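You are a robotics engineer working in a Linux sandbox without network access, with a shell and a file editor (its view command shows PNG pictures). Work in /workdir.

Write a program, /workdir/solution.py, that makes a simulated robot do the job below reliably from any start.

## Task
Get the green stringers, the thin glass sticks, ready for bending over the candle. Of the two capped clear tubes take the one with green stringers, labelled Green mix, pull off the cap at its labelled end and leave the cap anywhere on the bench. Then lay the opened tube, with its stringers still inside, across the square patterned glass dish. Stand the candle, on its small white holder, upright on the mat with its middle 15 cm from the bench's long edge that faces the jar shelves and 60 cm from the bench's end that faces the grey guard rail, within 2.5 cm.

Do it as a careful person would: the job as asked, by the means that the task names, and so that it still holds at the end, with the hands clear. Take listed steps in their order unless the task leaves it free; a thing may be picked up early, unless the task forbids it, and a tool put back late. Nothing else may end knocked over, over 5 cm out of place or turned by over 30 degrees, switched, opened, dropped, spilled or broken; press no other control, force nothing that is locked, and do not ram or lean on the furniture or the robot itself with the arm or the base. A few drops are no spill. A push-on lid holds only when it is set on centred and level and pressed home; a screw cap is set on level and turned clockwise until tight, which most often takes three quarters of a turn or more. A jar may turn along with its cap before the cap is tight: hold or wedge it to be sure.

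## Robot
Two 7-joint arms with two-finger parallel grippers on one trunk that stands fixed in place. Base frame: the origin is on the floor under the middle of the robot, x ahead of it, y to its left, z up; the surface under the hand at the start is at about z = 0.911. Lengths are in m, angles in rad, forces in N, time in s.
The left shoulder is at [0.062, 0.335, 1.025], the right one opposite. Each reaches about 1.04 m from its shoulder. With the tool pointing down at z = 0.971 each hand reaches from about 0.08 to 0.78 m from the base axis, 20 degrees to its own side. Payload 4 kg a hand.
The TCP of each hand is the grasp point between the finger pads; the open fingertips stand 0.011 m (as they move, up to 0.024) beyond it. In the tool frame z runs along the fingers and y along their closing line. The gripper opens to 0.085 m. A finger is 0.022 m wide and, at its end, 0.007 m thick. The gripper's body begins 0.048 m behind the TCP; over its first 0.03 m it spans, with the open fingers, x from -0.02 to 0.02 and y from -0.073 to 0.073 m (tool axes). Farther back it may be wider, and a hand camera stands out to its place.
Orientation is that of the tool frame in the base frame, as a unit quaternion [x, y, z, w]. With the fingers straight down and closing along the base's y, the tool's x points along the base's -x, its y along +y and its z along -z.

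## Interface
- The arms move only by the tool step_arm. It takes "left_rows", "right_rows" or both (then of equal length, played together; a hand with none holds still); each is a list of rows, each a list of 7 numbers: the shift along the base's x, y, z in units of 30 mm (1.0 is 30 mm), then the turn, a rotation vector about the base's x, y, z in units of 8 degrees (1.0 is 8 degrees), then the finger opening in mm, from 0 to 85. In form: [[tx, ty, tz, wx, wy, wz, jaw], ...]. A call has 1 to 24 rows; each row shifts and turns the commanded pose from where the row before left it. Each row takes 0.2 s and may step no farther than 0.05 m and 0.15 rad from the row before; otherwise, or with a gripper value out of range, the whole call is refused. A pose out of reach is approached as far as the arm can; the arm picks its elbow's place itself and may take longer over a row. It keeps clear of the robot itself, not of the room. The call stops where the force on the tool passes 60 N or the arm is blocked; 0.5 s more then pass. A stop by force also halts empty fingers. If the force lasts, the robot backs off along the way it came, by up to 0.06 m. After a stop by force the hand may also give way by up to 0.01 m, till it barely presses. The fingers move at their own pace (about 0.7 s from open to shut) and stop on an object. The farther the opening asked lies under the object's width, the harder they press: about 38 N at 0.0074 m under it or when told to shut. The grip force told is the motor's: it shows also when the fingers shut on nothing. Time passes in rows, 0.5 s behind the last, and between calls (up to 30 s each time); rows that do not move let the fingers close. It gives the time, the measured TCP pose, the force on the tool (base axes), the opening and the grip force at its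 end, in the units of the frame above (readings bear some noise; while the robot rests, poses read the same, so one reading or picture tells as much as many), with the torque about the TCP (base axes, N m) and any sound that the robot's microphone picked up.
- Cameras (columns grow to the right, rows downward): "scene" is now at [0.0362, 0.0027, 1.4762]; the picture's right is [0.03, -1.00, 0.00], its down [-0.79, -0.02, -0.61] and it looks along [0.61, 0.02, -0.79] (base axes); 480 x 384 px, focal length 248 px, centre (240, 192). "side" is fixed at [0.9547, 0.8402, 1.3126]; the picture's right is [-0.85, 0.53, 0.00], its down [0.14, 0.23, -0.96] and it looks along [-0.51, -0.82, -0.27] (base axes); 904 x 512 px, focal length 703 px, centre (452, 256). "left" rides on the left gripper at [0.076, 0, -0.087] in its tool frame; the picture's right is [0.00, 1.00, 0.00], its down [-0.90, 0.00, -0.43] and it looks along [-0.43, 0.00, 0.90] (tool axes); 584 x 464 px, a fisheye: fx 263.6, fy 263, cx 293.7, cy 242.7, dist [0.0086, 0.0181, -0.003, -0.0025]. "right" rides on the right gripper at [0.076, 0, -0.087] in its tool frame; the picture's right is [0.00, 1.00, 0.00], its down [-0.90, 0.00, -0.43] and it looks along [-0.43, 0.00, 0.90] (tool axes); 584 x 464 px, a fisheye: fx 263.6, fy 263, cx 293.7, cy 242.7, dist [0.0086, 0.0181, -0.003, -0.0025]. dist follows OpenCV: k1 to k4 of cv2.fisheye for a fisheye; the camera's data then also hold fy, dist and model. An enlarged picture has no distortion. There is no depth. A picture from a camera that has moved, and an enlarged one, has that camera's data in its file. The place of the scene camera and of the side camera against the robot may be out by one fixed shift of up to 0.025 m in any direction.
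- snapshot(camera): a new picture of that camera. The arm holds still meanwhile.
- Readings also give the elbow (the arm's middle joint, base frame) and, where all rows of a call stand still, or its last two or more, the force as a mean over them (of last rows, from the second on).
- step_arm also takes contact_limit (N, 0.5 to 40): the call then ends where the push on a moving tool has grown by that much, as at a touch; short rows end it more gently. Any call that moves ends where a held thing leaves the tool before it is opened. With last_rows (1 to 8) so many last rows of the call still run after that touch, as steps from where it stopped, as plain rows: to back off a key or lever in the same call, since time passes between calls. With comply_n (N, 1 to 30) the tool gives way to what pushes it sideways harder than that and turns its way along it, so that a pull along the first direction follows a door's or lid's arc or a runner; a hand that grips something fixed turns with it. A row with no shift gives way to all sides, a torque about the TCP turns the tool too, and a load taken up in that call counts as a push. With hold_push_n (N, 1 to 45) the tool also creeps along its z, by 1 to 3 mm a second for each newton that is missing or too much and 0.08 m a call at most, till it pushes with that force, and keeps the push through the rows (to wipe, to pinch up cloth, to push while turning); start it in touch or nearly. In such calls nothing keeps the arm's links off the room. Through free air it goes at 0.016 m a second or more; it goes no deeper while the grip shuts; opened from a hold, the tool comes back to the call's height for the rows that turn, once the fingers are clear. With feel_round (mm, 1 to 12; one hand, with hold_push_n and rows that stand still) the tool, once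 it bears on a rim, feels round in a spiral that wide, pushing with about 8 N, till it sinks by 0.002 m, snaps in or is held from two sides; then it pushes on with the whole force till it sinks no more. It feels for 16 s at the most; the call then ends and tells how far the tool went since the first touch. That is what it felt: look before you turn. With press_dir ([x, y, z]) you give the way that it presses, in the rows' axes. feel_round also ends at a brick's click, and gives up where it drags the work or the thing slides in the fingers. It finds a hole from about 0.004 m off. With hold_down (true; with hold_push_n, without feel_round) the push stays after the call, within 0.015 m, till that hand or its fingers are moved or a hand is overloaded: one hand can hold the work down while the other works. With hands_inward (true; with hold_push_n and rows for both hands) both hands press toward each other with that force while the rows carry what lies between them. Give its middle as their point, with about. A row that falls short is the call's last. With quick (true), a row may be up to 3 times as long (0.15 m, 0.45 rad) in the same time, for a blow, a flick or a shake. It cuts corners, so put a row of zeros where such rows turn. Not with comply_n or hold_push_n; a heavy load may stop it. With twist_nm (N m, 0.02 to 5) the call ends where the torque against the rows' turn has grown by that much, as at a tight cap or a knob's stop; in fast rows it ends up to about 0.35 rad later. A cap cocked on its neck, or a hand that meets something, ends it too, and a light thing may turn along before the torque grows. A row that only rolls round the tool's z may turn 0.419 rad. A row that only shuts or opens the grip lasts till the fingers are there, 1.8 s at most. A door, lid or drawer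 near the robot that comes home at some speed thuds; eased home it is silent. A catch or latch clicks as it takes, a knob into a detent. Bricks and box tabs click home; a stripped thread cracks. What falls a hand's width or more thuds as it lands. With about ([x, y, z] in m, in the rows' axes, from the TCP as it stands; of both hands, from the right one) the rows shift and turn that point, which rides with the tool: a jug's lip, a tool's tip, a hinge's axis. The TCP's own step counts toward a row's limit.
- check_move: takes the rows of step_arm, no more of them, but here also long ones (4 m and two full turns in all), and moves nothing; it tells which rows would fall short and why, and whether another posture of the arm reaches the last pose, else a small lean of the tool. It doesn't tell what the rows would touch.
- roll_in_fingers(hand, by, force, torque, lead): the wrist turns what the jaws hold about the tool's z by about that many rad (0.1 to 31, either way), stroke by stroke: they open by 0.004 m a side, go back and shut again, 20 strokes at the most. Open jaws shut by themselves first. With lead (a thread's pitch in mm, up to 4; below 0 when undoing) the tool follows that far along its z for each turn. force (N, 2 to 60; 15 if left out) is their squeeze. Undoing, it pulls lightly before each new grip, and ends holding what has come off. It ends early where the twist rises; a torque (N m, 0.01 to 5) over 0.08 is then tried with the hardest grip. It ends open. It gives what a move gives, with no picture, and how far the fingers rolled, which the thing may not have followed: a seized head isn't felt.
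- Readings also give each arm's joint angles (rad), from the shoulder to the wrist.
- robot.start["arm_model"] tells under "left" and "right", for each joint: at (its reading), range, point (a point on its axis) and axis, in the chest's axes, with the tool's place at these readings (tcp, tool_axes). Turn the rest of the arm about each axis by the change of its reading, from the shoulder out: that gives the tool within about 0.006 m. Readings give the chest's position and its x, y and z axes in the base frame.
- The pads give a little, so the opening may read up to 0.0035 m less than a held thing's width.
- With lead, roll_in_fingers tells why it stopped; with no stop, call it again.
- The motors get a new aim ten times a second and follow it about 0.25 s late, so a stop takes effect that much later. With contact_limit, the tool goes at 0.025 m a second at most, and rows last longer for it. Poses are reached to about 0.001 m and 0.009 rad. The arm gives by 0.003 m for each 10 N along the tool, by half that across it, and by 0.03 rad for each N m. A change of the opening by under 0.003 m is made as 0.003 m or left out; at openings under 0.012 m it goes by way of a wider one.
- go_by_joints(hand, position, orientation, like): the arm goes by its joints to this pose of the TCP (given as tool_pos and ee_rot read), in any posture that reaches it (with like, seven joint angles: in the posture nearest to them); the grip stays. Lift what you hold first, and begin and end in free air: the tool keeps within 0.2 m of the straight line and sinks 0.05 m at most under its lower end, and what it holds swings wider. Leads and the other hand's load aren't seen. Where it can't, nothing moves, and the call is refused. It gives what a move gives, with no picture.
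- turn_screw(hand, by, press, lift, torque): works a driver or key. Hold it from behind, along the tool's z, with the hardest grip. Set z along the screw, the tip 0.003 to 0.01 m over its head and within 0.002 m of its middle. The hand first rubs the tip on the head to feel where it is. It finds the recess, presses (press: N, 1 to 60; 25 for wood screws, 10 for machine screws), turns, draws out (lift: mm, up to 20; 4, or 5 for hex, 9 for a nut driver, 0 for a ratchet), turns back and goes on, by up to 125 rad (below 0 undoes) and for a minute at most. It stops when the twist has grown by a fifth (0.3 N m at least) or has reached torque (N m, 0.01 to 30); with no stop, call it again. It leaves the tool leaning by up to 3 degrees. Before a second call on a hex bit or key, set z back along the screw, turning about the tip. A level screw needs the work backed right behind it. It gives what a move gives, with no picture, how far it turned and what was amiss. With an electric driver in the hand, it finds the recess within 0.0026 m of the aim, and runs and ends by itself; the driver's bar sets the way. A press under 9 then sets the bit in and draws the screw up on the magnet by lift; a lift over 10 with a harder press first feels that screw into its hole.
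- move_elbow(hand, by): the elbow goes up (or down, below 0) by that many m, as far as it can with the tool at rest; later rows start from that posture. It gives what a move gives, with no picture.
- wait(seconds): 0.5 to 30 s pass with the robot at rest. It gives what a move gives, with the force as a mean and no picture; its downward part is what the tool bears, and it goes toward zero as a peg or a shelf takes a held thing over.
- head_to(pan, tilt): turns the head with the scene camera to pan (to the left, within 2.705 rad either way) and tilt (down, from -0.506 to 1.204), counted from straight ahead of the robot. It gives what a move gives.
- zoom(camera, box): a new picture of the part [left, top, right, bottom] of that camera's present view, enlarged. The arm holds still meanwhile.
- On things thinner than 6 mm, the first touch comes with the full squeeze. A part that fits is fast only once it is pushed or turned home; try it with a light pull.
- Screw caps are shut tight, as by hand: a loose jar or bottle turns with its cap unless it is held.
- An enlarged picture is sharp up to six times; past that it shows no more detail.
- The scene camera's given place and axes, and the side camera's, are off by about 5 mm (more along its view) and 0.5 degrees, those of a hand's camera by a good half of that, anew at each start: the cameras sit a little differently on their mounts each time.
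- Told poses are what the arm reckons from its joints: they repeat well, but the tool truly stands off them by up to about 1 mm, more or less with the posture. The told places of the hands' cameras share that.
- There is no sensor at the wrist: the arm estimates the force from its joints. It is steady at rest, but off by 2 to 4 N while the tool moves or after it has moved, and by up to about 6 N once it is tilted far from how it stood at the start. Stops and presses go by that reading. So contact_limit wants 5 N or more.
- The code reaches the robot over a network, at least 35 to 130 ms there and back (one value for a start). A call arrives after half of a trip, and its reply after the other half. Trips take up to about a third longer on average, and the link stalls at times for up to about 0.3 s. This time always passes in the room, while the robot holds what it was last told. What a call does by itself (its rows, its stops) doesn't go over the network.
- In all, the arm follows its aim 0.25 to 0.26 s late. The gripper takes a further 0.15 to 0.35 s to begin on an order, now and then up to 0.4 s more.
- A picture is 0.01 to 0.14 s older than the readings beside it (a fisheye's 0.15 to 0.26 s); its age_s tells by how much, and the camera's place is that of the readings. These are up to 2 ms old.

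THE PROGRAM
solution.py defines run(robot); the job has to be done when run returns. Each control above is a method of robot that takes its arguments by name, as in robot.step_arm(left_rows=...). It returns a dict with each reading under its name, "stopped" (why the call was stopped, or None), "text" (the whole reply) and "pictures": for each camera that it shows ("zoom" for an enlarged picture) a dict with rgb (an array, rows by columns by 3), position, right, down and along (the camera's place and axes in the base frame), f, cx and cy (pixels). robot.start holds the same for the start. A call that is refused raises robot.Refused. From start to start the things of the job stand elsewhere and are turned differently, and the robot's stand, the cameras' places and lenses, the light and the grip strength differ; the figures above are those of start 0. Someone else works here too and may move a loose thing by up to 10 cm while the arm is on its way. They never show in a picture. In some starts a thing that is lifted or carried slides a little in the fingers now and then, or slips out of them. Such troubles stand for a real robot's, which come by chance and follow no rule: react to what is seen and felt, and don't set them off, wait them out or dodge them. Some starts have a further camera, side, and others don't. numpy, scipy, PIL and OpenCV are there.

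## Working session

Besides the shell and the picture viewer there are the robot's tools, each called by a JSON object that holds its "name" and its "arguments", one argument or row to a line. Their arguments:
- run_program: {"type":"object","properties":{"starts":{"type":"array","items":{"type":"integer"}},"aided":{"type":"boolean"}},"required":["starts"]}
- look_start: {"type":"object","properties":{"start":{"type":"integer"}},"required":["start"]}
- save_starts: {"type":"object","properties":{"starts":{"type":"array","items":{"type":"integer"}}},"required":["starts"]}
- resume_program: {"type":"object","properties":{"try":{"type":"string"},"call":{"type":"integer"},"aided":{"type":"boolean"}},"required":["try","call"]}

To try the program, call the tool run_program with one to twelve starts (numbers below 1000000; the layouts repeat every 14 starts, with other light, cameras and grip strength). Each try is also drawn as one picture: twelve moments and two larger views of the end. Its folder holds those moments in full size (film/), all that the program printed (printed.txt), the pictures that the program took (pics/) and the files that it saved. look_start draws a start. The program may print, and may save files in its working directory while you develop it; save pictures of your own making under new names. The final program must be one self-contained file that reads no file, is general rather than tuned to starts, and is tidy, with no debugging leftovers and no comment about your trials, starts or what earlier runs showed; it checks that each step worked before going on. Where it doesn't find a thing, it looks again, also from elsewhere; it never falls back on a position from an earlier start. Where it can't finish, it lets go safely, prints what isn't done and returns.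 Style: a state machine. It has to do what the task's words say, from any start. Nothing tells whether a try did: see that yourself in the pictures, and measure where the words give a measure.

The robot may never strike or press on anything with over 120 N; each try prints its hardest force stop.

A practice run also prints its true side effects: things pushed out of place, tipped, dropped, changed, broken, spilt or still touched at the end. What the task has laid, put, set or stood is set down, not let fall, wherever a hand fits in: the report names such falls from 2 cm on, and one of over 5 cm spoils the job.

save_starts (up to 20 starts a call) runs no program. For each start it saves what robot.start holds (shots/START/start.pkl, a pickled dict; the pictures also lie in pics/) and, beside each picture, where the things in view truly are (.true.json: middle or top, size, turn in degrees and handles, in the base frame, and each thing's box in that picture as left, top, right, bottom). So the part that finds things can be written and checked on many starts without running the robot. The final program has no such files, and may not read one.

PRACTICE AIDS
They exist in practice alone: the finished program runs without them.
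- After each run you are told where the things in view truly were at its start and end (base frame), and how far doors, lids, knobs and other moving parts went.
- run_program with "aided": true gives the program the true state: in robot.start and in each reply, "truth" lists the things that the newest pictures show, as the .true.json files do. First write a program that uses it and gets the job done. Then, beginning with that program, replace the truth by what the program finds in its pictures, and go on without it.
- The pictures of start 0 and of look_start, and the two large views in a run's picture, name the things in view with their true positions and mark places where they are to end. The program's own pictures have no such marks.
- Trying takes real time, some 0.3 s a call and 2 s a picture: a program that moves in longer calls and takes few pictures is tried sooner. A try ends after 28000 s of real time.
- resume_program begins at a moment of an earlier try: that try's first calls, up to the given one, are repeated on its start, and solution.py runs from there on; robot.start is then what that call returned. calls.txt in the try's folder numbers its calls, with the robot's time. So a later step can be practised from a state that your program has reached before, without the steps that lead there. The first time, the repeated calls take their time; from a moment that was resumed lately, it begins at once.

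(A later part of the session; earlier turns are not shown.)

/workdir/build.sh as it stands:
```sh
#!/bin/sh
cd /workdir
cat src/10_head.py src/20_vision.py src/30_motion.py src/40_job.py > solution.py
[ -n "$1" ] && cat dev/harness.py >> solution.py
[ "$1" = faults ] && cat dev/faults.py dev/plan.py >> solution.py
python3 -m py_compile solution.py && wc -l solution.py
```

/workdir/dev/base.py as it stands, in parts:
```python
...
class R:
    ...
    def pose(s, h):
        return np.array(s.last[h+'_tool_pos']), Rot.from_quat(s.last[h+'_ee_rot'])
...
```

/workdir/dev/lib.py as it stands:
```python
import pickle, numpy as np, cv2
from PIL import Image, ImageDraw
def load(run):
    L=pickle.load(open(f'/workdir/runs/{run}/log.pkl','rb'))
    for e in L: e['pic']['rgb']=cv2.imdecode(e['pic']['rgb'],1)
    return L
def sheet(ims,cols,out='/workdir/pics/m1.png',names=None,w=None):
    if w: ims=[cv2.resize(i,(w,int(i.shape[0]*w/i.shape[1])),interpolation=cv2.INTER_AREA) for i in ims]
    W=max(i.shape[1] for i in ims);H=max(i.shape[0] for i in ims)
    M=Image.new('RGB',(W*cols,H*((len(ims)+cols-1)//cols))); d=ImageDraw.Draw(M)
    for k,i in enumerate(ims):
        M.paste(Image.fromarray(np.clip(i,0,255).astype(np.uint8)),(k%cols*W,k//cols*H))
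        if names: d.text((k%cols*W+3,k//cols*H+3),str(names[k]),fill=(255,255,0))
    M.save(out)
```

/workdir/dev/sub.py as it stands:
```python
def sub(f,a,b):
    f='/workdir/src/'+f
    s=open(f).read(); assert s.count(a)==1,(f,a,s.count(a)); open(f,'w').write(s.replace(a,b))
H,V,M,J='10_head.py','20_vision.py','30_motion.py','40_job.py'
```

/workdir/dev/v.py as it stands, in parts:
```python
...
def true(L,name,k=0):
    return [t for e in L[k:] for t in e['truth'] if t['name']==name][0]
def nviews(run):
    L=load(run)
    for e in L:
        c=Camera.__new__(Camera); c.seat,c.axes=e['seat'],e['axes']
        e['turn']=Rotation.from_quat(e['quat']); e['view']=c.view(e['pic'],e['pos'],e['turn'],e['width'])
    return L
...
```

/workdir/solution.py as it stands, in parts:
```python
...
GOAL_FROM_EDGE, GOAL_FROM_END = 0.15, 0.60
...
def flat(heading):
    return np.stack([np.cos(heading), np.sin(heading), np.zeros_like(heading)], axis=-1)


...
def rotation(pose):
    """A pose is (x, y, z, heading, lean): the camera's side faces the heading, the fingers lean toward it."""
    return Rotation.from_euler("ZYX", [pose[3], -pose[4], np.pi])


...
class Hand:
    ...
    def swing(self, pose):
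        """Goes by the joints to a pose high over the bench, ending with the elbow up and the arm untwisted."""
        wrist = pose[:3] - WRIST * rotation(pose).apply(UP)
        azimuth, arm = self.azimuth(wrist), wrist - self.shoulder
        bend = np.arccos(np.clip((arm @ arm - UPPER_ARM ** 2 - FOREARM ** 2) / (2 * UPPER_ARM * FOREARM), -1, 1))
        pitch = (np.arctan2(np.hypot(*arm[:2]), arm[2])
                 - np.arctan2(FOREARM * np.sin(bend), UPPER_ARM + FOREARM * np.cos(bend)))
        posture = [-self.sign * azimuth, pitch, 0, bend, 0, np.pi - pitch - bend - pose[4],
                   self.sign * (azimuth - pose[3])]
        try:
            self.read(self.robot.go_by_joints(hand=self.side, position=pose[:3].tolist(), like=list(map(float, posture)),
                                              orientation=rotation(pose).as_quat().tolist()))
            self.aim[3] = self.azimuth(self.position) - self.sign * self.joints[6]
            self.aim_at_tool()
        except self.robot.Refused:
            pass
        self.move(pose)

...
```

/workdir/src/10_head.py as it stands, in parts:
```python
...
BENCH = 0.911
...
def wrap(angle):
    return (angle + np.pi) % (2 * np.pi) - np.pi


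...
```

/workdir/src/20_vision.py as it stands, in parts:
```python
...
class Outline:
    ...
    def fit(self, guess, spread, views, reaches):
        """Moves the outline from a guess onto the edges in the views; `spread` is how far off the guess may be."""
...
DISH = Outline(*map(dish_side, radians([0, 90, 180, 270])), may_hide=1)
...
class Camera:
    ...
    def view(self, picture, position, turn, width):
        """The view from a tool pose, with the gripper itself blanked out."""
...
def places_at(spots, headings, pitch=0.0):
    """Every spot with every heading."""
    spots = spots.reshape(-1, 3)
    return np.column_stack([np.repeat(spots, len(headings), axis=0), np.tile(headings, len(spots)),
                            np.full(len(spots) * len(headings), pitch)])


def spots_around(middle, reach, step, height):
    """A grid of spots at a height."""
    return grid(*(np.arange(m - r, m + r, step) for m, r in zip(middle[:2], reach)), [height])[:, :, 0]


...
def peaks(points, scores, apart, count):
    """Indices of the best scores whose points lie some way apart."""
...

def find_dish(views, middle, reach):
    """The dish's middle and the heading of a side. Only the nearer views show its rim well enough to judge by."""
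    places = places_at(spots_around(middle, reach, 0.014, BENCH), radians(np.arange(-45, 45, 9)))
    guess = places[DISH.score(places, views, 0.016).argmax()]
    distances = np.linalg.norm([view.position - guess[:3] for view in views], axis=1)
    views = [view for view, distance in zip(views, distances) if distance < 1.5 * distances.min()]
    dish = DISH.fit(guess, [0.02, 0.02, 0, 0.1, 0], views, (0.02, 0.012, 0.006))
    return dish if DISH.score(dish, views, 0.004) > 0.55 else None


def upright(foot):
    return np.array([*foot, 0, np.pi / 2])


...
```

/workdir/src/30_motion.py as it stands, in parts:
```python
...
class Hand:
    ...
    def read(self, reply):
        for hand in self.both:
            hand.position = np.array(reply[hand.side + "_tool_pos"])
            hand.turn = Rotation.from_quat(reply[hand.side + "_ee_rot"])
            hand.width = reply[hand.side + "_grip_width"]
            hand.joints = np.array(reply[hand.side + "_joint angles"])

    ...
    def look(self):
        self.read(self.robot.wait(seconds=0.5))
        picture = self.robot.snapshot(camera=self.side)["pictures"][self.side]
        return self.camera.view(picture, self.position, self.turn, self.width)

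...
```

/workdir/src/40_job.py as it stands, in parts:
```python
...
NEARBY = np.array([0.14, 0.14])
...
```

```bash
cd /workdir && cat src/40_job.py; cat /tmp/a.py
```

```text
# ---------------------------------------------------------------- the job

WORK_MIDDLE, WORK_REACH = np.array([0.52, 0.0]), np.array([0.32, 0.62])
NEARBY = np.array([0.14, 0.14])


def tube_grip(lean):
    """Where the tube's axis lies in the tool frame, so that the fingertips just clear what it lies on."""
    return np.array([0, 0, 0.024 - (0.009 - 0.011 * np.sin(lean)) / np.cos(lean)])


def tube_in_tool(hold):
    """The middle and the axis of the held tube in the tool frame."""
    axis = flat(hold[..., 2])[..., [0, 2, 1]]
    return hold[..., 1:2] * UP - hold[..., :1] * axis, axis


def holder_pose(foot, heading, back=0.0, up=0.0, aside=0.0):
    """The pose that grips the candle's holder, or one that stands back from it."""
    point = foot + (HOLDER_HELD_AT + up) * UP - back * flat(heading) + aside * flat(heading + np.pi / 2)
    return pose_at(point, HOLDER_GRIP, heading, HOLDER_LEAN)


class Job:
    """A state machine: each state is a method that checks its own outcome and returns the next state."""

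    def __init__(self, robot):
        self.robot, self.hands, self.setbacks = robot, [], 0
        self.left, self.right = Hand(robot, "left", self.hands), Hand(robot, "right", self.hands)
        self.corner = self.dish = self.candle = self.tube = self.other_tube = None
        self.bench_views = []
        self.hold = None                         # how far from its middle, how deep and at what lean the tube is held
        self.cap_pulled = self.opened = self.laid = self.stood = False

    def run(self):
        state = self.survey
        for _ in range(MOST_STEPS):
            try:
                state = state()
            except (Setback, self.robot.Refused) as trouble:
                print(f"{state.__name__}: {trouble}")
                state = self.recover
                self.setbacks += 1
            if state is None or self.setbacks > MOST_SETBACKS:
                break
        self.finish()

    # ------------------------------------------------------------ states

    def survey(self):
        """Looks over the bench with both hands, and picks the first step that is still open."""
        views = []
        for turn in range(2):
            views += self.look_round(self.right, turn) + self.look_round(self.left, turn)
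            if self.corner is None:
                self.corner, self.bench_views = find_corner(views), views[:]
            self.dish = find_dish(views, WORK_MIDDLE, WORK_REACH)
            self.candle = find_candle(views, WORK_MIDDLE, WORK_REACH)
            self.tube, self.other_tube = find_tubes(views, WORK_MIDDLE, WORK_REACH)
            missing = [name for name in ("corner", "dish", "candle", "tube") if getattr(self, name) is None]
            if not missing:
                break
        else:
            raise Setback("not found: " + ", ".join(missing))
        self.laid = self.laid and self.lies_on_dish(self.tube)
        self.stood = self.stood and np.linalg.norm((self.candle - self.goal())[:2]) < 0.015
        return self.take_tube if not self.laid else self.take_candle if not self.stood else None

    def take_tube(self):
        hand = self.left
        hand.jaw = 40.0
        along, lean = self.choose_tube_grip()

        def over(tube, up, aside=0.0, back=0.0):
            point = tube[:3] + (along - back) * axis_of(tube) + aside * flat(tube[3] + np.pi / 2) + up * UP
            return pose_at(point, tube_grip(lean), hand.unwound(tube[3], tube), lean + tube[4])

        inward = np.sign((hand.shoulder - self.tube[:3]) @ flat(self.tube[3] + np.pi / 2))
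        hand.move(over(self.tube, 0.18, 0.08 * inward, 0.08))
        views = [hand.look()]
        tube, other = find_tubes(views, self.tube[:2] + BAND_AT * axis_of(self.tube)[:2], NEARBY)
        self.other_tube = self.other_tube if other is None else other
        if tube is None or np.linalg.norm((tube - self.tube)[:2]) > 0.025:
            raise Setback("the tube no longer lies where it was seen")
        hand.move(over(tube, 0.1))
        views.append(hand.look())
        tube, score = fit_tube(TUBE, tube, views, 0.01)
        if score < 0.5:
            raise Setback("the tube no longer lies as it was seen")
        if tube[2] < BENCH + 0.017:
            tube[2], tube[4] = BENCH + 0.01, 0
        else:
            tube[2] -= 0.003
        hand.jaw = 23.0
        hand.move(over(tube, 0.03))
        view = hand.look()
        tube, score = fit_tube(TUBE, tube, [view], 0)
        if score < 0.5 or not holds_green(tube, view):
            raise Setback("the green tube is not under the fingers")

        nudge = self.nudge_needed(tube, along)
        hand.move(over(tube, 0.02), pace=SLOW)
        if nudge:
            # Only the thin fingertips fit between the two tubes: they roll the green one clear first.
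            hand.feel(over(tube, 0.01))
            tube = tube + [*(nudge * flat(tube[3] + np.pi / 2)), -nudge / TUBE_END, 0]
            hand.play([over(tube, 0.01)], CREEP)
        if hand.feel(over(tube, 0)):
            hand.play([shifted(hand.aim, 0.001 * UP)], CREEP)
        if not 0.013 < hand.grip(0) < 0.0185:
            hand.grip(26)
            raise Setback("the fingers did not close on the tube")
        self.hold = np.array([along, tube_grip(lean)[2], lean])
        self.hold[:2] = self.hold_of(BAND.fit(self.held_tube(), [0.005, 0.005, 0.003, 0.05, 0], [hand.look()],
                                              (0.005, 0.003)))[:2]
        hand.move(self.holding(self.tube_state(), CARRY), pace=0.01)
        return self.lay_tube if self.opened else self.present_tube

    def present_tube(self):
        """Brings the labelled end to where the right hand can work on it, well inside the bench."""
        def best_state(routes):
            states = routes.STATES
            axes = flat(states[..., 2])
            caps = states * [1, 1, 0] + CARRY * UP + CAP_AT * axes
            heading = states[..., 2] + np.pi
            suits = ((abs(states[..., 2] + radians(85)) < radians(20))
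                     & (self.from_corner(caps) > [0.14, 0.23]).all(-1)
                     & (self.right.stretch(caps, heading, CAP_LEAN) > 0.42)
                     & (self.right.stretch(caps + 0.1 * axes, heading, CAP_LEAN) < 0.68)
                     & (distance_to_line(self.candle, caps, axes, 0, 0.3) > 0.16))
            cost = routes.costs + (0.1 * routes.price + 999 * ~suits).ravel()
            return states.reshape(-1, 3)[cost.argmin()]

        self.carry(best_state)
        return self.pull_cap

    def pull_cap(self):
        hand, tube = self.right, self.check_hold()

        def at_cap(out, aside=0.0, up=0.0):
            point = tube[:3] + (CAP_AT + out) * axis_of(tube) + aside * flat(tube[3] + np.pi / 2) + up * UP
            return pose_at(point, CAP_GRIP, wrap(tube[3] + np.pi), CAP_LEAN - tube[4])

        hand.jaw, views = 40.0, []
        for pose in (at_cap(0.035, -0.06, 0.07), at_cap(0.03, 0, 0.01)):
            hand.move(pose)
            views.append(hand.look())
        tube, score = fit_tube(LABEL, tube, views, 0.004)
        if score < 0.45:
            raise Setback("the right hand does not see the label")
        hand.move(at_cap(0.02), at_cap(0), pace=0.008)
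        width = hand.grip(0)
        if not 0.018 < width < 0.023:
            hand.grip(40)
            self.opened = self.cap_pulled and 0.013 < width < 0.018
            raise Setback("the tube's end is bare already" if self.opened else "the fingers missed the cap")
        self.cap_pulled, before = True, self.hold[0]
        if hand.play([at_cap(0.03)], CREEP):
            raise Setback("the pull on the cap was stopped")
        hand.move(at_cap(0.045), pace=0.005)
        self.check_hold()
        if not hand.holds() or abs(self.hold[0] - before) > 0.025:
            raise Setback("the cap did not come away in the fingers")
        self.opened = True
        return self.put_cap

    def put_cap(self):
        """Sets the cap down on its flat end, so that it cannot roll."""
        hand, tube = self.right, self.held_tube()
        end, heading = tube[:3] + TUBE_END * axis_of(tube), hand.aim[3]
        spot = find_bare_spot(
            self.bench_views, (end + 0.1 * axis_of(tube)) * [1, 1, 0] + BENCH * UP,
            lambda spots: ((spots - end) @ axis_of(tube) > 0.09) & (self.from_corner(spots) > 0.1).all(-1))

        def over_spot(up, turned=1.0):
            return pose_at(spot + up * UP, CAP_GRIP, heading - turned * radians(85), CAP_LEAN - turned * np.pi / 2)

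        hand.move(over_spot(0.045, 0.2), over_spot(0.03, 0.35), over_spot(0.027, 0.7), over_spot(0.024), pace=SLOW)
        if not hand.feel(over_spot(0.009), beyond=0.009):
            raise Setback("the cap did not meet the bench")
        hand.grip(32)
        hand.move(shifted(hand.aim, 0.09 * UP), self.lookouts(hand, 0)[-1])
        return self.lay_tube

    def lay_tube(self):
        hand = self.left
        self.carry(self.state_over_dish)
        dish = find_dish([hand.look()], self.dish, NEARBY)
        if dish is None:
            raise Setback("the dish is not under the tube")
        self.dish, state = dish, self.tube_state()
        target = np.array([*dish[:2], state[2] + wrap(4 * (dish[3] - state[2])) / 4])
        if np.linalg.norm((target - state) * [1, 1, 0.15]) > 0.015:
            return self.lay_tube
        self.check_hold()
        rest = BENCH + DISH_RIM + TUBE_RADIUS
        hand.move(self.holding(target, rest + 0.012), pace=0.008)
        if not hand.feel(self.holding(target, rest + 0.002), beyond=0.009):
            raise Setback("the tube did not meet the dish")
        hand.grip(26)
        hand.move(shifted(hand.aim, 0.03 * UP), pace=0.01)
        hand.move(shifted(hand.aim, 0.07 * UP))
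        self.tube, score = fit_tube(TUBE, np.array([*target[:2], rest, target[2], 0]), [hand.look()], 0.002)
        if score < 0.45 or not self.lies_on_dish(self.tube):
            raise Setback("the tube does not lie where it was put")
        self.laid = True
        hand.move(shifted(hand.aim, (HIGH - hand.aim[2]) * UP))
        hand.swing(self.lookouts(hand, 0)[-1])
        return self.take_candle

    def take_candle(self):
        """Takes the candle by its holder, from the side, so that the hand stays away from the flame."""
        hand, views = self.right, []
        hand.jaw = 55.0
        heading = self.first_in_reach(self.candle, radians([88, 102, 75, 115, 60]), HOLDER_APPROACH)
        for stand_off in HOLDER_APPROACH[:2]:
            hand.move(holder_pose(self.candle, heading, *stand_off))
            views.append(hand.look())
        candle = find_candle(views, self.candle, NEARBY)
        if candle is None or np.linalg.norm(candle - self.candle) > 0.025:
            raise Setback("the candle no longer stands where it was seen")
        hand.move(holder_pose(candle, heading, *HOLDER_APPROACH[2]))
        candle = fit_candle(candle, views + [hand.look()])
        if candle is None:
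            raise Setback("the candle is not in front of the fingers")
        self.candle = candle
        hand.move(*(holder_pose(candle, heading, *stand_off) for stand_off in HOLDER_APPROACH[3:]), pace=0.01)
        if not 0.023 < hand.grip(0) < 0.039:
            hand.grip(55)
            raise Setback("the fingers did not close on the holder")
        return self.stand_candle

    def stand_candle(self):
        """Carries the holder just over the mat, or over what lies in its way, and sets it down."""
        hand, goal = self.right, self.goal()
        heading = self.first_in_reach(goal, radians([102, 88, 115, 75]), HOLDER_APPROACH[::-1])
        way = np.linspace(self.candle, goal, 20)
        crossing = ((abs((way - self.dish[:3]) @ flat(self.dish[3] + np.array([0, np.pi / 2])).T)
                     < DISH_HALF + 0.03).all(1).any()
                    or any(distance_to_line(way, tube[:3], axis_of(tube), -TUBE_END, TUBE_END).min() < 0.045
                           for tube in (self.tube, self.other_tube) if tube is not None))
        lift = 0.035 if crossing else 0.008
        hand.move(shifted(hand.aim, lift * UP), pace=0.004)
        hand.move(holder_pose(goal, heading, up=lift), pace=0.008)
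        if not hand.holds():
            raise Setback("the holder has left the fingers")
        if not hand.feel(holder_pose(goal, heading), beyond=0.007):
            raise Setback("the holder did not meet the mat")
        hand.grip(55)
        retreat = [holder_pose(goal, heading, *stand_off) for stand_off in HOLDER_APPROACH[-2::-1]]
        hand.move(*retreat[:2], pace=0.012)
        views = [hand.look()]
        hand.move(*retreat[2:])
        self.stood = fit_candle(goal, views + [hand.look()]) is not None
        if not self.stood:
            raise Setback("the candle does not stand on its holder where it was put")
        hand.back_off()
        return self.survey

    def recover(self):
        """Frees the hands for a new survey. A tube that is still held is kept, unless setbacks keep coming."""
        self.let_go(self.right)
        if self.left.holds() and self.setbacks % 3:
            self.right.swing(self.lookouts(self.right, 0)[-1])
            return self.lay_tube if self.opened else self.present_tube
        self.let_go(self.left)
        return self.survey

    def finish(self):
        for hand in (self.right, self.left):
            try:
                self.let_go(hand)
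            except self.robot.Refused as trouble:
                print(f"the {hand.side} hand could not let go: {trouble}")
        steps = {"pulling off the cap": self.opened, "laying the tube across the dish": self.laid,
                 "standing the candle at its place": self.stood}
        undone = [step for step, done in steps.items() if not done]
        print("Not done: " + "; ".join(undone) + "." if undone else "The job is done.")

    # ------------------------------------------------------------ looking

    def lookouts(self, hand, turn):
        return [np.array([x, y, z, *radians(angles)]) for x, y, z, *angles in LOOKOUTS[hand.side][turn]]

    def look_round(self, hand, turn):
        """Views from those lookouts that the other hand leaves free."""
        other = self.left if hand is self.right else self.right
        hand.jaw, views = 85.0, []
        for pose in self.lookouts(hand, turn):
            if np.linalg.norm((pose[:3] - other.position)[:2]) > 0.25:
                (hand.move if views else hand.swing)(pose)
                views.append(hand.look())
        return views

    def watch_candle(self):
        """The waiting right hand follows the candle if someone has moved it."""
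        view = self.right.look()
        feet = [foot for foot, _ in candles_in(view, self.candle, NEARBY)]
        if feet and np.linalg.norm(feet - self.candle, axis=1).min() > 0.02:
            candle = find_candle([view] + self.look_round(self.right, 1), self.candle, NEARBY)
            self.candle = self.candle if candle is None else candle

    def from_corner(self, points):
        """Distances from the bench's near edge and from its right end."""
        return (points - self.corner[:3]) @ flat(self.corner[3] + np.array([0, np.pi / 2])).T

    def goal(self):
        return self.corner[:3] + GOAL_FROM_EDGE * flat(self.corner[3]) + GOAL_FROM_END * flat(self.corner[3] + np.pi / 2)

    def lies_on_dish(self, tube):
        off = tube[:3] - self.dish[:3]
        return abs(off @ flat(tube[3])) < 0.04 and abs(off @ flat(tube[3] + np.pi / 2)) < 0.025

    def first_in_reach(self, foot, headings, stand_offs):
        """The first heading at which the right hand can go through these poses by the candle's holder."""
        for heading in headings:
            if self.right.reaches(*(holder_pose(foot, heading, *stand_off) for stand_off in stand_offs)):
                return heading
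        raise Setback("the right hand cannot reach the candle or its place")

    # ------------------------------------------------------------ handling the tube

    def choose_tube_grip(self):
        """A place along the tube, near its middle but clear of the candle, and a lean that reaches it."""
        hand, axis = self.left, axis_of(self.tube)
        for along in (0, -0.03, 0.03, -0.06, -0.09):
            point = self.tube[:3] + along * axis
            for lean in radians([20, 28, 35, 10, 0]):
                if (distance_to_line(self.candle, point, axis, -0.04, 0.08) > 0.085
                        and hand.stretch(point + 0.115 * UP, self.tube[3], lean) < 0.728
                        and hand.stretch(point, self.tube[3], lean) > 0.27):
                    return along, lean
        raise Setback("the tube cannot be reached safely")

    def nudge_needed(self, tube, along):
        """How far to its left the tube has to roll for a finger to fit in beside the other tube."""
        other, point = self.other_tube, tube[:3] + along * axis_of(tube)
        if other is None or abs(np.sin(other[3] - tube[3])) > 0.3 or tube[2] > BENCH + 0.02:
            return 0
        gap = distance_to_line(point, other[:3], flat(other[3]), -TUBE_END, TUBE_END)
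        return max(0.038 - gap, 0) * np.sign((point - other[:3]) @ flat(other[3] + np.pi / 2)
                                             * np.cos(other[3] - tube[3]))

    def held_tube(self, change=0.0):
        """The place of the held tube, or its places after changes of the hold."""
        hand, (middle, axis) = self.left, tube_in_tool(self.hold + change)
        axis = hand.turn.apply(axis)
        heading = hand.aim[3] + wrap(np.arctan2(axis[..., 1], axis[..., 0]) - hand.aim[3])
        return np.stack([*hand.to_base(middle).T, heading, np.arcsin(axis[..., 2])], axis=-1)

    def hold_of(self, tube):
        middle, axis = self.left.to_tool(tube[:3]), self.left.turn.inv().apply(axis_of(tube))
        along = -middle[0] / axis[0]
        return np.array([along, middle[2] + along * axis[2], np.arctan2(axis[2], axis[0])])

    def tube_state(self):
        return self.held_tube()[[0, 1, 3]]

    def holding(self, state, height):
        """The left hand's pose that holds the tube level at a state (x, y, heading)."""
        return pose_at(np.array([*state[:2], height]), tube_in_tool(self.hold)[0], state[2], self.hold[2])

    def check_hold(self):
        """Measures how far the tube has slid and tilted in the fingers; returns its place."""
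        views = [self.left.look()]
        if not self.left.holds():
            raise Setback("the tube has left the fingers")
        changes = grid(np.linspace(-0.05, 0.05, 51), [0], radians(np.linspace(-15, 15, 31))).reshape(-1, 3)
        places = self.held_tube(changes)
        scores = BAND.score(places, views, 0.002) - np.linalg.norm(changes * [2, 0, 0.4], axis=1)
        tube = BAND.fit(places[scores.argmax()], [0.005, 0.005, 0, 0.05, 0.1], views, (0.005, 0.003))
        if BAND.score(tube, views, 0.003) > 0.5:
            self.hold = np.where([True, False, True], self.hold_of(tube), self.hold)
        return self.held_tube()

    def room(self, states):
        """How far the carried tube and the left hand are from the candle and from the limits of bench and arm."""
        hand, pose = self.left, self.holding(np.zeros(3), 0)
        middles, headings = states * [1, 1, 0] + CARRY * UP, states[..., 2]
        axes = flat(headings)
        tools = middles + pose[0] * axes + pose[2] * UP
        stretch = hand.stretch(tools, headings, pose[4])
        return np.min([distance_to_line(self.candle, middles, axes, -TUBE_END, TUBE_END) - 0.04,
                       distance_to_line(self.candle, tools, axes, -0.04, 0.08) - 0.085,
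                       distance_to_line(hand.shoulder, middles, axes, -TUBE_END, TUBE_END) - 0.065,
                       middles[..., 0] - TUBE_END * abs(axes[..., 0]) - 0.07,
                       self.from_corner(middles)[..., 0] - 0.05,
                       2 * (0.725 - stretch), 2 * (stretch - 0.265),
                       0.15 * (radians(150) - abs(headings - hand.azimuth(tools)))], axis=0)

    def state_over_dish(self, routes):
        """Along the middle line of the dish that is easiest to get to and leaves the candle's place free."""
        headings = wrap(self.dish[3]) + radians(np.arange(-270, 271, 90))
        states = np.column_stack([np.tile(self.dish[:2], (len(headings), 1)), headings])
        room = np.minimum(self.room(states), distance_to_line(
            self.goal(), self.dish[:3], flat(headings), -TUBE_END, TUBE_END) - 0.05)
        cost = [routes.costs[routes.nearest(state)] for state in states] + 40 * np.clip(0.04 - room, 0, None)
        if room.max() < 0:
            raise Setback("there is no room for the tube on the dish")
        return states[np.where(room < 0, np.inf, cost).argmin()]

    def carry(self, choose_end):
        """Carries the tube low over the bench and round the candle; after each leg both are looked at again."""
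        for _ in range(10):
            self.check_hold()
            self.watch_candle()
            routes = Routes(self.tube_state(), self.room)
            way = routes.to(choose_end(routes))
            count = len(way) if len(way) < 14 else 9
            self.left.move(*(self.holding(state, CARRY) for state in way[:count]), pace=SLOW)
            if count == len(way):
                return
        raise Setback("the tube does not get to the end of its way")

    def let_go(self, hand):
        """Opens a hand and draws it back. What it carries is first set down, unless the other hand holds it too."""
        if hand.holds() and (self.opened or not all(each.holds() for each in self.hands)):
            hand.feel(shifted(hand.aim, (BENCH - hand.aim[2]) * UP))
        if hand.holds():
            hand.grip(min(hand.width * 1000 + 12, 85))
        hand.back_off()


def run(robot):
    Job(robot).run()
exec(open('/workdir/dev/v.py').read())
np.set_printoptions(precision=1,suppress=True,linewidth=170)
import os
ims=[]
for r in sorted(os.listdir('/workdir/runs')):
    if not r.startswith(('015','017','021')): continue
    L=nviews(r); t=true(L,'fused glass dish'); d=np.array([*t['centre'][:2],BENCH,wrap(4*radians(t['yaw']))/4,0])
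    ks=[k for k,e in enumerate(L) if e['tag']=='lay_tube' and e['side']=='left' and e['width']<0.02 and np.linalg.norm((e['pos']-d[:3])[:2])<0.02]
    out=[]
    for k in ks[::2]:
        V=[L[k]['view']]; f=DISH.fit(d,[0.02,0.02,0,0.1,0],V,(0.02,0.012,0.006)); g=find_dish(V,d+0.001,np.array([.14,.14]))
        out.append(('coarse %.2f fine %.2f'%(DISH.score(d,V,0.016),DISH.score(f,V,0.004)),None if g is None else 1000*(g-d)[:2]))
        if r=='021_start2': ims.append(draw(V[0],DISH,d))
    print(r,*out)
sheet(ims,2)
```

```bash
cd /workdir && cat > /tmp/e.py <<'EOF'
exec(open('/workdir/dev/sub.py').read())
sub(V, '''    guess = places[DISH.score(places, views, 0.016).argmax()]
    distances = np.linalg.norm([view.position - guess[:3] for view in views], axis=1)
    views = [view for view, distance in zip(views, distances) if distance < 1.5 * distances.min()]
    dish = DISH.fit(guess, [0.02, 0.02, 0, 0.1, 0], views, (0.02, 0.012, 0.006))
    return dish if DISH.score(dish, views, 0.004) > 0.55 else None
''', '''    best, found = 0.55, None
    for k in peaks(places[:, :3], DISH.score(places, views, 0.016), 0.03, 4):
        distances = np.linalg.norm([view.position - places[k, :3] for view in views], axis=1)
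        near = [view for view, distance in zip(views, distances) if distance < 1.5 * distances.min()]
        dish = DISH.fit(places[k], [0.02, 0.02, 0, 0.1, 0], near, (0.02, 0.012, 0.006))
        score = DISH.score(dish, near, 0.004)
        if score > best:
            best, found = score, dish
    return found
''')
EOF
python3 /tmp/e.py && ./build.sh dev && cat dev/v.py && time python3 /tmp/a.py; ls runs | tr '\n' ' '
```

```text
1076 solution.py
import sys,time,glob; sys.path.insert(0,'/workdir/dev')
from lib import *
exec(open('/workdir/src/10_head.py').read()); exec(open('/workdir/src/20_vision.py').read())
np.set_printoptions(precision=2,suppress=True,linewidth=170)
def toolview(s,side,p=None):
    q=s['pictures'][side]; R=Rotation.from_quat(s[side+'_ee_rot'])
    return View(p or q,R.inv().apply(q['position']-np.array(s[side+'_tool_pos'])),R.inv().apply([q['right'],q['down'],q['along']]))
def rgb(view): return np.nan_to_num(np.exp(view.colours)-16).clip(0,255).astype('u1')
def draw(view,outline,place,im=None,k=1,col=(255,0,255)):
    if im is None: im=cv2.resize(rgb(view),None,fx=k,fy=k,interpolation=cv2.INTER_CUBIC)
    m,h,_=outline.placed(place,view)
    for a,b in zip(view.project(m-0.8*h),view.project(m+0.8*h)):
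        if abs(a).max()<2000 and abs(b).max()<2000: cv2.line(im,tuple((((a+.5)*k-.5)*16).astype(int)),tuple((((b+.5)*k-.5)*16).astype(int)),col,1,cv2.LINE_AA,4)
    return im

def cams(n):
    s=pickle.load(open(f'/workdir/shots/{n}/start.pkl','rb')); out={}
    for side in('left','right'):
        R=Rotation.from_quat(s[side+'_ee_rot']); o=np.array(s[side+'_tool_pos']); p=s['pictures'][side]
        out[side]=(Camera(p,o,R),R.inv().apply(p['position']-o))
    return out
def views(run):
    C=cams(run.split('start')[1]); L=[e for e in load(run) if e['tag']!='fingers']
    for e in L:
        c,seat=C[e['side']]; p=e['pic']
        R=Rotation.from_matrix(np.array([p['right'],p['down'],p['along']]).T@c.axes)
        e['turn']=Rotation.from_quat(e['quat']); e['view']=c.view(p,e['pos'],e['turn'],e['width'])
    return L
RUNS=['009_start2']+[f'010_start{i}' for i in (1,3,4,5,6,7)]
def true(L,name,k=0):
    return [t for e in L[k:] for t in e['truth'] if t['name']==name][0]
def nviews(run):
    L=load(run)
    for e in L:
        c=Camera.__new__(Camera); c.seat,c.axes=e['seat'],e['axes']
        e['turn']=Rotation.from_quat(e['quat']); e['view']=c.view(e['pic'],e['pos'],e['turn'],e['width'])
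    return L
def true_tube(e,near):
    t=min([t for t in e['truth'] if t['name']=='stringer tube'],key=lambda t:np.linalg.norm(np.array(t['centre'])-near))
    return t
def pool(sel=lambda e:True):
    for e in pickle.load(open('/workdir/dev/pool.pkl','rb')):
        if not sel(e): continue
        e['pic']['rgb']=cv2.imdecode(e['pic']['rgb'],1)
        c=Camera.__new__(Camera); c.seat,c.axes=e['seat'],e['axes']
        e['turn']=Rotation.from_quat(e['quat']); e['view']=c.view(e['pic'],e['pos'],e['turn'],e['width'])
        yield e
015_start102 ('coarse 0.77 fine 1.00', array([1.6, 0.3]))
015_start11 ('coarse 0.77 fine 0.99', array([1.4, 3.4]))
015_start117 ('coarse 0.51 fine 0.98', array([-0.3,  0. ]))
015_start13 ('coarse 0.78 fine 0.91', array([-0.6, -0.9]))
015_start22 ('coarse 0.65 fine 0.95', array([0.9, 0.6]))
015_start29 ('coarse 0.53 fine 0.98', array([0.3, 0.7]))
017_start117 ('coarse 0.50 fine 0.97', array([-0. , -0.1]))
017_start23 ('coarse 0.87 fine 1.00', array([-0.6, -0.8]))
017_start26 ('coarse 0.72 fine 1.00', array([-1.2, -0.8]))
017_start30 ('coarse 0.76 fine 0.99', array([ 0.5, -0. ]))
017_start32 ('coarse 0.81 fine 1.00', array([1.5, 0.7]))
017_start33 ('coarse 0.59 fine 0.96', array([-0.3, -1.1]))
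017_start34 ('coarse 0.62 fine 0.96', array([ 0.4, -0.2]))
017_start35 ('coarse 0.60 fine 0.98', array([-0.1, -2.1]))
021_start1 ('coarse 0.57 fine 0.96', array([1.7, 1.2]))
021_start2 ('coarse 0.74 fine 0.99', array([ 0.8, -0.1])) ('coarse 0.78 fine 0.98', array([ 0.6, -0.2]))
021_start4 ('coarse 0.62 fine 1.00', array([0.2, 0.8]))
021_start5 ('coarse 0.49 fine 1.00', array([-0.3, -1.6]))
021_start6 ('coarse 0.70 fine 1.00', array([0.9, 0.3]))
021_start9 ('coarse 0.78 fine 1.00', array([-0.8, -1. ]))
002_start0 003_start0 004_start0 005_start0 006_start0 007_start0 008_start0 009_start1 009_start2 010_start1 010_start3 010_start4 010_start5 010_start6 010_start7 011_start0 011_start3 012_start10 012_start3 012_start8 012_start9 013_start1 013_start11 013_start12 013_start13 013_start17 013_start8 014_start0 015_start102 015_start11 015_start117 015_start13 015_start22 015_start29 016_start117 016_start29 017_start117 017_start23 017_start26 017_start30 017_start32 017_start33 017_start34 017_start35 018_start1 018_start2 018_start4 018_start5 018_start6 018_start7 019_start6 020_start1 020_start2 020_start4 020_start5 020_start6 020_start9 021_start1 021_start2 021_start4 021_start5 021_start6 021_start9 
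real	0m12.571s
user	0m11.674s
sys	0m0.814s
```

```bash
cd /workdir && cat > /tmp/b.py <<'EOF'
exec(open('/workdir/dev/v.py').read())
np.set_printoptions(precision=2,suppress=True,linewidth=190)
import os
def cands(views, middle, reach):
    places = places_at(spots_around(middle, reach, 0.014, BENCH), radians(np.arange(-45, 45, 9)))
    sc=DISH.score(places, views, 0.016); out=[]
    for k in peaks(places[:, :3], sc, 0.03, 4):
        distances = np.linalg.norm([view.position - places[k, :3] for view in views], axis=1)
        near = [view for view, distance in zip(views, distances) if distance < 1.5 * distances.min()]
        dish = DISH.fit(places[k], [0.02, 0.02, 0, 0.1, 0], near, (0.02, 0.012, 0.006))
        out.append((sc[k],float(DISH.score(dish, near, 0.004)),dish))
    return out
rng=np.random.default_rng(0)
for r in sorted(os.listdir('/workdir/runs')):
    if not r.startswith(('015','017','021')): continue
    L=nviews(r); t=true(L,'fused glass dish'); d=np.array([*t['centre'][:2],BENCH,wrap(4*radians(t['yaw']))/4,0])
    f=lambda c:' '.join('%.2f/%.2f@%3.0f'%(a,b,1000*np.linalg.norm((p-d)[:2])) for a,b,p in c)
    print(r,'survey',f(cands([e['view'] for e in L[:5]],np.array([.52,0]),np.array([.32,.62]))))
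    ks=[k for k,e in enumerate(L) if e['tag']=='lay_tube' and e['side']=='left' and e['width']<0.02 and np.linalg.norm((e['pos']-d[:3])[:2])<0.02]
    old=new=0; worst=0
    for i in range(10):
        c=cands([L[ks[0]]['view']],d[:2]+rng.uniform(-.007,.007,2),np.array([.14,.14]))
        ok=lambda q:q[1]>.55 and np.linalg.norm((q[2]-d)[:2])<0.008
        old+=ok(c[0]); new+=ok(max(c,key=lambda q:q[1]))
        worst=max([worst]+[q[1] for q in c if np.linalg.norm((q[2]-d)[:2])>0.01])
    print('      in hand: old',old,'new',new,'best false fine %.2f'%worst)
EOF
time python3 /tmp/b.py
```

```text
015_start102 survey 0.73/0.93@  2 0.45/0.13@918 0.43/0.20@652 0.42/0.19@576
      in hand: old 10 new 10 best false fine 0.57
015_start11 survey 0.69/0.90@  3 0.51/0.22@892 0.46/0.15@885 0.43/0.22@ 90
      in hand: old 6 new 7 best false fine 0.37
015_start117 survey 0.73/0.87@  1 0.45/0.07@927 0.42/0.04@916 0.41/0.15@306
      in hand: old 8 new 10 best false fine 0.52
015_start13 survey 0.73/0.93@  2 0.48/0.19@908 0.45/0.15@640 0.41/0.17@ 15
      in hand: old 10 new 10 best false fine 0.51
015_start22 survey 0.79/0.90@  1 0.44/-0.09@ 24 0.42/0.23@648 0.39/0.24@101
      in hand: old 10 new 10 best false fine 0.54
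015_start29 survey 0.71/0.87@  1 0.43/0.10@959 0.40/0.14@642 0.39/0.12@649
      in hand: old 10 new 10 best false fine 0.44
017_start117 survey 0.70/0.87@  1 0.42/0.05@916 0.41/0.10@930 0.41/0.10@923
      in hand: old 10 new 10 best false fine 0.47
017_start23 survey 0.68/0.90@  2 0.46/0.11@627 0.37/0.10@ 70 0.36/0.14@371
      in hand: old 10 new 10 best false fine 0.36
017_start26 survey 0.76/0.75@  2 0.48/0.14@676 0.39/0.16@588 0.39/0.59@  3
      in hand: old 10 new 10 best false fine 0.54
017_start30 survey 0.71/0.89@  1 0.44/0.02@577 0.38/0.14@321 0.37/0.16@497
      in hand: old 9 new 10 best false fine 0.51
017_start32 survey 0.70/0.84@  3 0.41/-0.01@653 0.41/0.12@573 0.40/0.23@944
      in hand: old 10 new 10 best false fine 0.48
017_start33 survey 0.72/0.94@  1 0.43/0.09@587 0.42/-0.03@601 0.41/0.20@943
      in hand: old 9 new 10 best false fine 0.47
017_start34 survey 0.76/0.88@  1 0.47/0.21@962 0.46/0.16@965 0.41/0.45@ 34
      in hand: old 10 new 10 best false fine 0.41
017_start35 survey 0.73/0.90@  2 0.49/0.13@657 0.41/0.17@1024 0.41/0.10@1012
      in hand: old 10 new 10 best false fine 0.54
021_start1 survey 0.71/0.78@  2 0.42/0.06@952 0.41/0.06@954 0.39/0.20@573
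      in hand: old 10 new 10 best false fine 0.52
021_start2 survey 0.64/0.88@  2 0.46/0.18@580 0.37/0.07@322 0.37/0.15@544
      in hand: old 7 new 10 best false fine 0.44
021_start4 survey 0.71/0.86@  2 0.41/0.13@925 0.40/0.07@ 79 0.39/0.23@942
      in hand: old 9 new 9 best false fine 0.49
021_start5 survey 0.65/0.79@  1 0.48/0.16@931 0.45/0.13@586 0.40/0.12@304
      in hand: old 9 new 10 best false fine 0.49
021_start6 survey 0.71/0.92@  2 0.43/0.11@953 0.43/0.12@637 0.42/0.49@ 34
      in hand: old 10 new 10 best false fine 0.39
021_start9 survey 0.75/0.96@  3 0.46/0.15@629 0.41/0.15@ 44 0.38/0.10@ 26
      in hand: old 10 new 10 best false fine 0.44
real	1m6.797s
user	1m4.454s
sys	0m2.519s
```

```bash
cd /workdir && cat > /tmp/e.py <<'EOF'
exec(open('/workdir/dev/sub.py').read())
sub(V, '''def find_dish(views, middle, reach):
    """The dish's middle and the heading of a side. Only the nearer views show its rim well enough to judge by."""
    places = places_at(spots_around(middle, reach, 0.014, BENCH), radians(np.arange(-45, 45, 9)))
    best, found = 0.55, None
    for k in peaks(places[:, :3], DISH.score(places, views, 0.016), 0.03, 4):
        distances = np.linalg.norm([view.position - places[k, :3] for view in views], axis=1)
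        near = [view for view, distance in zip(views, distances) if distance < 1.5 * distances.min()]
        dish = DISH.fit(places[k], [0.02, 0.02, 0, 0.1, 0], near, (0.02, 0.012, 0.006))
        score = DISH.score(dish, near, 0.004)
        if score > best:
            best, found = score, dish
    return found
''', '''def fit_dish(guess, views):
    """The dish's place near a guess, and how well its rim shows there. Only the nearer views are good for this."""
    distances = np.linalg.norm([view.position - guess[:3] for view in views], axis=1)
    views = [view for view, distance in zip(views, distances) if distance < 1.5 * distances.min()]
    dish = DISH.fit(guess, [0.02, 0.02, 0, 0.1, 0], views, (0.02, 0.012, 0.006))
    return dish, DISH.score(dish, views, 0.004)


def find_dish(views, middle, reach, *guesses):
    """The dish's middle and the heading of a side, from a search and from any further guesses, or None."""
    places = places_at(spots_around(middle, reach, 0.014, BENCH), radians(np.arange(-45, 45, 9)))
    guesses += tuple(places[k] for k in peaks(places[:, :3], DISH.score(places, views, 0.016), 0.03, 4))
    fits = [fit_dish(guess, views) for guess in guesses]
    dish, score = max(fits, key=lambda fit: fit[1], default=(None, 0))
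    return dish if score > 0.58 else None
''')
sub(J, "find_dish([hand.look()], self.dish, NEARBY)", "find_dish([hand.look()], self.dish, NEARBY, self.dish)")
EOF
python3 /tmp/e.py && ./build.sh dev && cat > /tmp/b.py <<'EOF'
exec(open('/workdir/dev/v.py').read())
np.set_printoptions(precision=1,suppress=True,linewidth=190)
import os
rng=np.random.default_rng(0)
for r in sorted(os.listdir('/workdir/runs')):
    if not r.startswith(('015','017','021')): continue
    L=nviews(r); t=true(L,'fused glass dish'); d=np.array([*t['centre'][:2],BENCH,wrap(4*radians(t['yaw']))/4,0])
    S=[e for e in L if e['tag']=='survey']
    V=[e['view'] for e in S[-5:]]
    g=find_dish(V,np.array([.52,0]),np.array([.32,.62]))
    ks=[k for k,e in enumerate(L) if e['tag']=='lay_tube' and e['side']=='left' and e['width']<0.02 and np.linalg.norm((e['pos']-d[:3])[:2])<0.02]
    errs=[]
    for i in range(4):
        q=d+[*rng.uniform(-.005,.005,2),0,rng.uniform(-.03,.03),0]
        h=find_dish([L[ks[0]]['view']],q,np.array([.14,.14]),q); errs.append(np.nan if h is None else 1000*np.linalg.norm((h-d)[:2]))
    # dish moved by up to 10 cm
    moved=[]
    for i in range(4):
        a=rng.uniform(0,6.28); q=d+[0.08*np.cos(a),0.08*np.sin(a),0,0,0]
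        h=find_dish([L[ks[0]]['view']],q,np.array([.14,.14]),q); moved.append(np.nan if h is None else 1000*np.linalg.norm((h-d)[:2]))
    print(r,'last survey', None if g is None else '%.1f mm %.2f'%(1000*np.linalg.norm((g-d)[:2]),fit_dish(g,V)[1]), np.array(errs), np.array(moved))
EOF
time python3 /tmp/b.py
```

```text
1079 solution.py
015_start102 last survey 2.2 mm 0.89 [1.6 1.6 1.6 1.6] [1.6 1.6 1.6 1.6]
015_start11 last survey 2.9 mm 0.92 [2.1 2.1 3.4 2.1] [2.1 2.1 2.1 2.1]
015_start117 last survey 1.0 mm 0.88 [0.3 0.3 0.3 0.3] [0.3 0.3 0.3 0.3]
015_start13 last survey 2.0 mm 0.87 [1.1 1.1 1.1 1.1] [1.1 1.1 1.1 1.1]
015_start22 last survey 0.8 mm 0.91 [1.1 1.1 1.  1.1] [1.1 1.1 1.1 1.1]
015_start29 last survey 1.5 mm 0.88 [0.6 0.6 0.6 0.6] [0.6 0.6 0.6 0.6]
017_start117 last survey 1.2 mm 0.89 [0.1 0.2 0.1 0.2] [0.1 0.1 0.1 0.2]
017_start23 last survey 1.8 mm 0.90 [1. 1. 1. 1.] [1. 1. 1. 1.]
017_start26 last survey 2.5 mm 0.80 [1.5 1.5 1.5 1.5] [1.5 1.5 1.5 1.5]
017_start30 last survey 1.6 mm 0.84 [0.5 0.5 0.5 0.5] [0.5 0.5 0.5 0.5]
017_start32 last survey 3.3 mm 0.83 [1.7 1.7 1.7 1.7] [1.7 1.7 1.7 1.7]
017_start33 last survey 1.1 mm 0.91 [1.1 1.1 1.1 1.2] [1.2 1.1 1.1 1.1]
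017_start34 last survey 1.1 mm 0.89 [0.5 0.5 0.5 0.5] [0.5 0.4 0.4 0.4]
017_start35 last survey 1.8 mm 0.90 [2.1 2.1 2.1 2.1] [2.1 2.1 2.1 2.1]
021_start1 last survey 2.2 mm 0.81 [2.1 2.1 2.1 2.5] [2.1 2.1 2.1 2.1]
021_start2 last survey 1.7 mm 0.85 [0.8 0.8 0.8 0.8] [0.8 0.8 0.8 0.9]
021_start4 last survey 1.6 mm 0.89 [0.9 0.9 0.9 0.9] [0.9 nan 0.9 0.9]
021_start5 last survey 1.7 mm 0.83 [1.6 1.6 1.6 1.6] [1.6 1.6 1.6 1.6]
021_start6 last survey 2.5 mm 0.92 [1. 1. 1. 1.] [1. 1. 1. 1.]
021_start9 last survey 2.7 mm 0.95 [1.3 1.3 1.3 1.3] [1.3 1.3 1.3 1.3]
real	1m3.855s
user	1m1.599s
sys	0m2.428s
```

```bash
cd /workdir && cat > /tmp/e.py <<'EOF'
exec(open('/workdir/dev/sub.py').read())
sub(M, '''            self.read(self.robot.go_by_joints(hand=self.side, position=pose[:3].tolist(), like=list(map(float, posture)),
                                              orientation=rotation(pose).as_quat().tolist()))
''', '''            self.read(self.robot.go_by_joints(hand=self.side, position=pose[:3].tolist(), like=posture.tolist(),
                                              orientation=rotation(pose).as_quat().tolist()))
''')
sub(M, '''        posture = [-self.sign * azimuth, pitch, 0, bend, 0, np.pi - pitch - bend - pose[4],
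                   self.sign * (azimuth - pose[3])]
''', '''        posture = np.array([-self.sign * azimuth, pitch, 0, bend, 0, np.pi - pitch - bend - pose[4],
                            self.sign * (azimuth - pose[3])])
''')
sub(J, '''        return self.corner[:3] + GOAL_FROM_EDGE * flat(self.corner[3]) + GOAL_FROM_END * flat(self.corner[3] + np.pi / 2)
''', '''        """Where the candle is to stand."""
        inward = flat(self.corner[3] + np.array([0, np.pi / 2]))
        return self.corner[:3] + np.array([GOAL_FROM_EDGE, GOAL_FROM_END]) @ inward
''')
sub(J, "# ------------------------------------------------------------ looking", "# ------------------------------------------------------------ looking and measuring")
EOF
python3 /tmp/e.py && ./build.sh && awk 'length>120{print FILENAME": "FNR": "length}' solution.py; python3 - <<'EOF'
import ast,re
s=open('/workdir/solution.py').read()
t=ast.parse(s)
names=set()
for n in ast.walk(t):
    if isinstance(n,(ast.FunctionDef,ast.ClassDef)): names.add(n.name)
    if isinstance(n,ast.Name) and isinstance(n.ctx,ast.Store): names.add(n.id)
    if isinstance(n,ast.Attribute) and isinstance(n.ctx,ast.Store): names.add(n.attr)
    if isinstance(n,ast.alias): names.add(n.asname or n.name)
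    if isinstance(n,ast.arg): names.add(n.arg)
for n in sorted(names):
    if len(re.findall(r'\b'+re.escape(n)+r'\b',s))<2: print('once:',n)
print(re.findall(r'open\(|truth|pickle|debug|trial',s))
EOF
python3 -m pyflakes solution.py 2>&1 | head
```

```text
1021 solution.py
[]
python3.13: No module named pyflakes
```

```bash
cd /workdir && cp solution.py /tmp/final_v1.py && md5sum solution.py && tail -5 solution.py
```

```text
a8c89197ddbb7cbc88106867dcf48f93  solution.py
        hand.back_off()


def run(robot):
    Job(robot).run()
```

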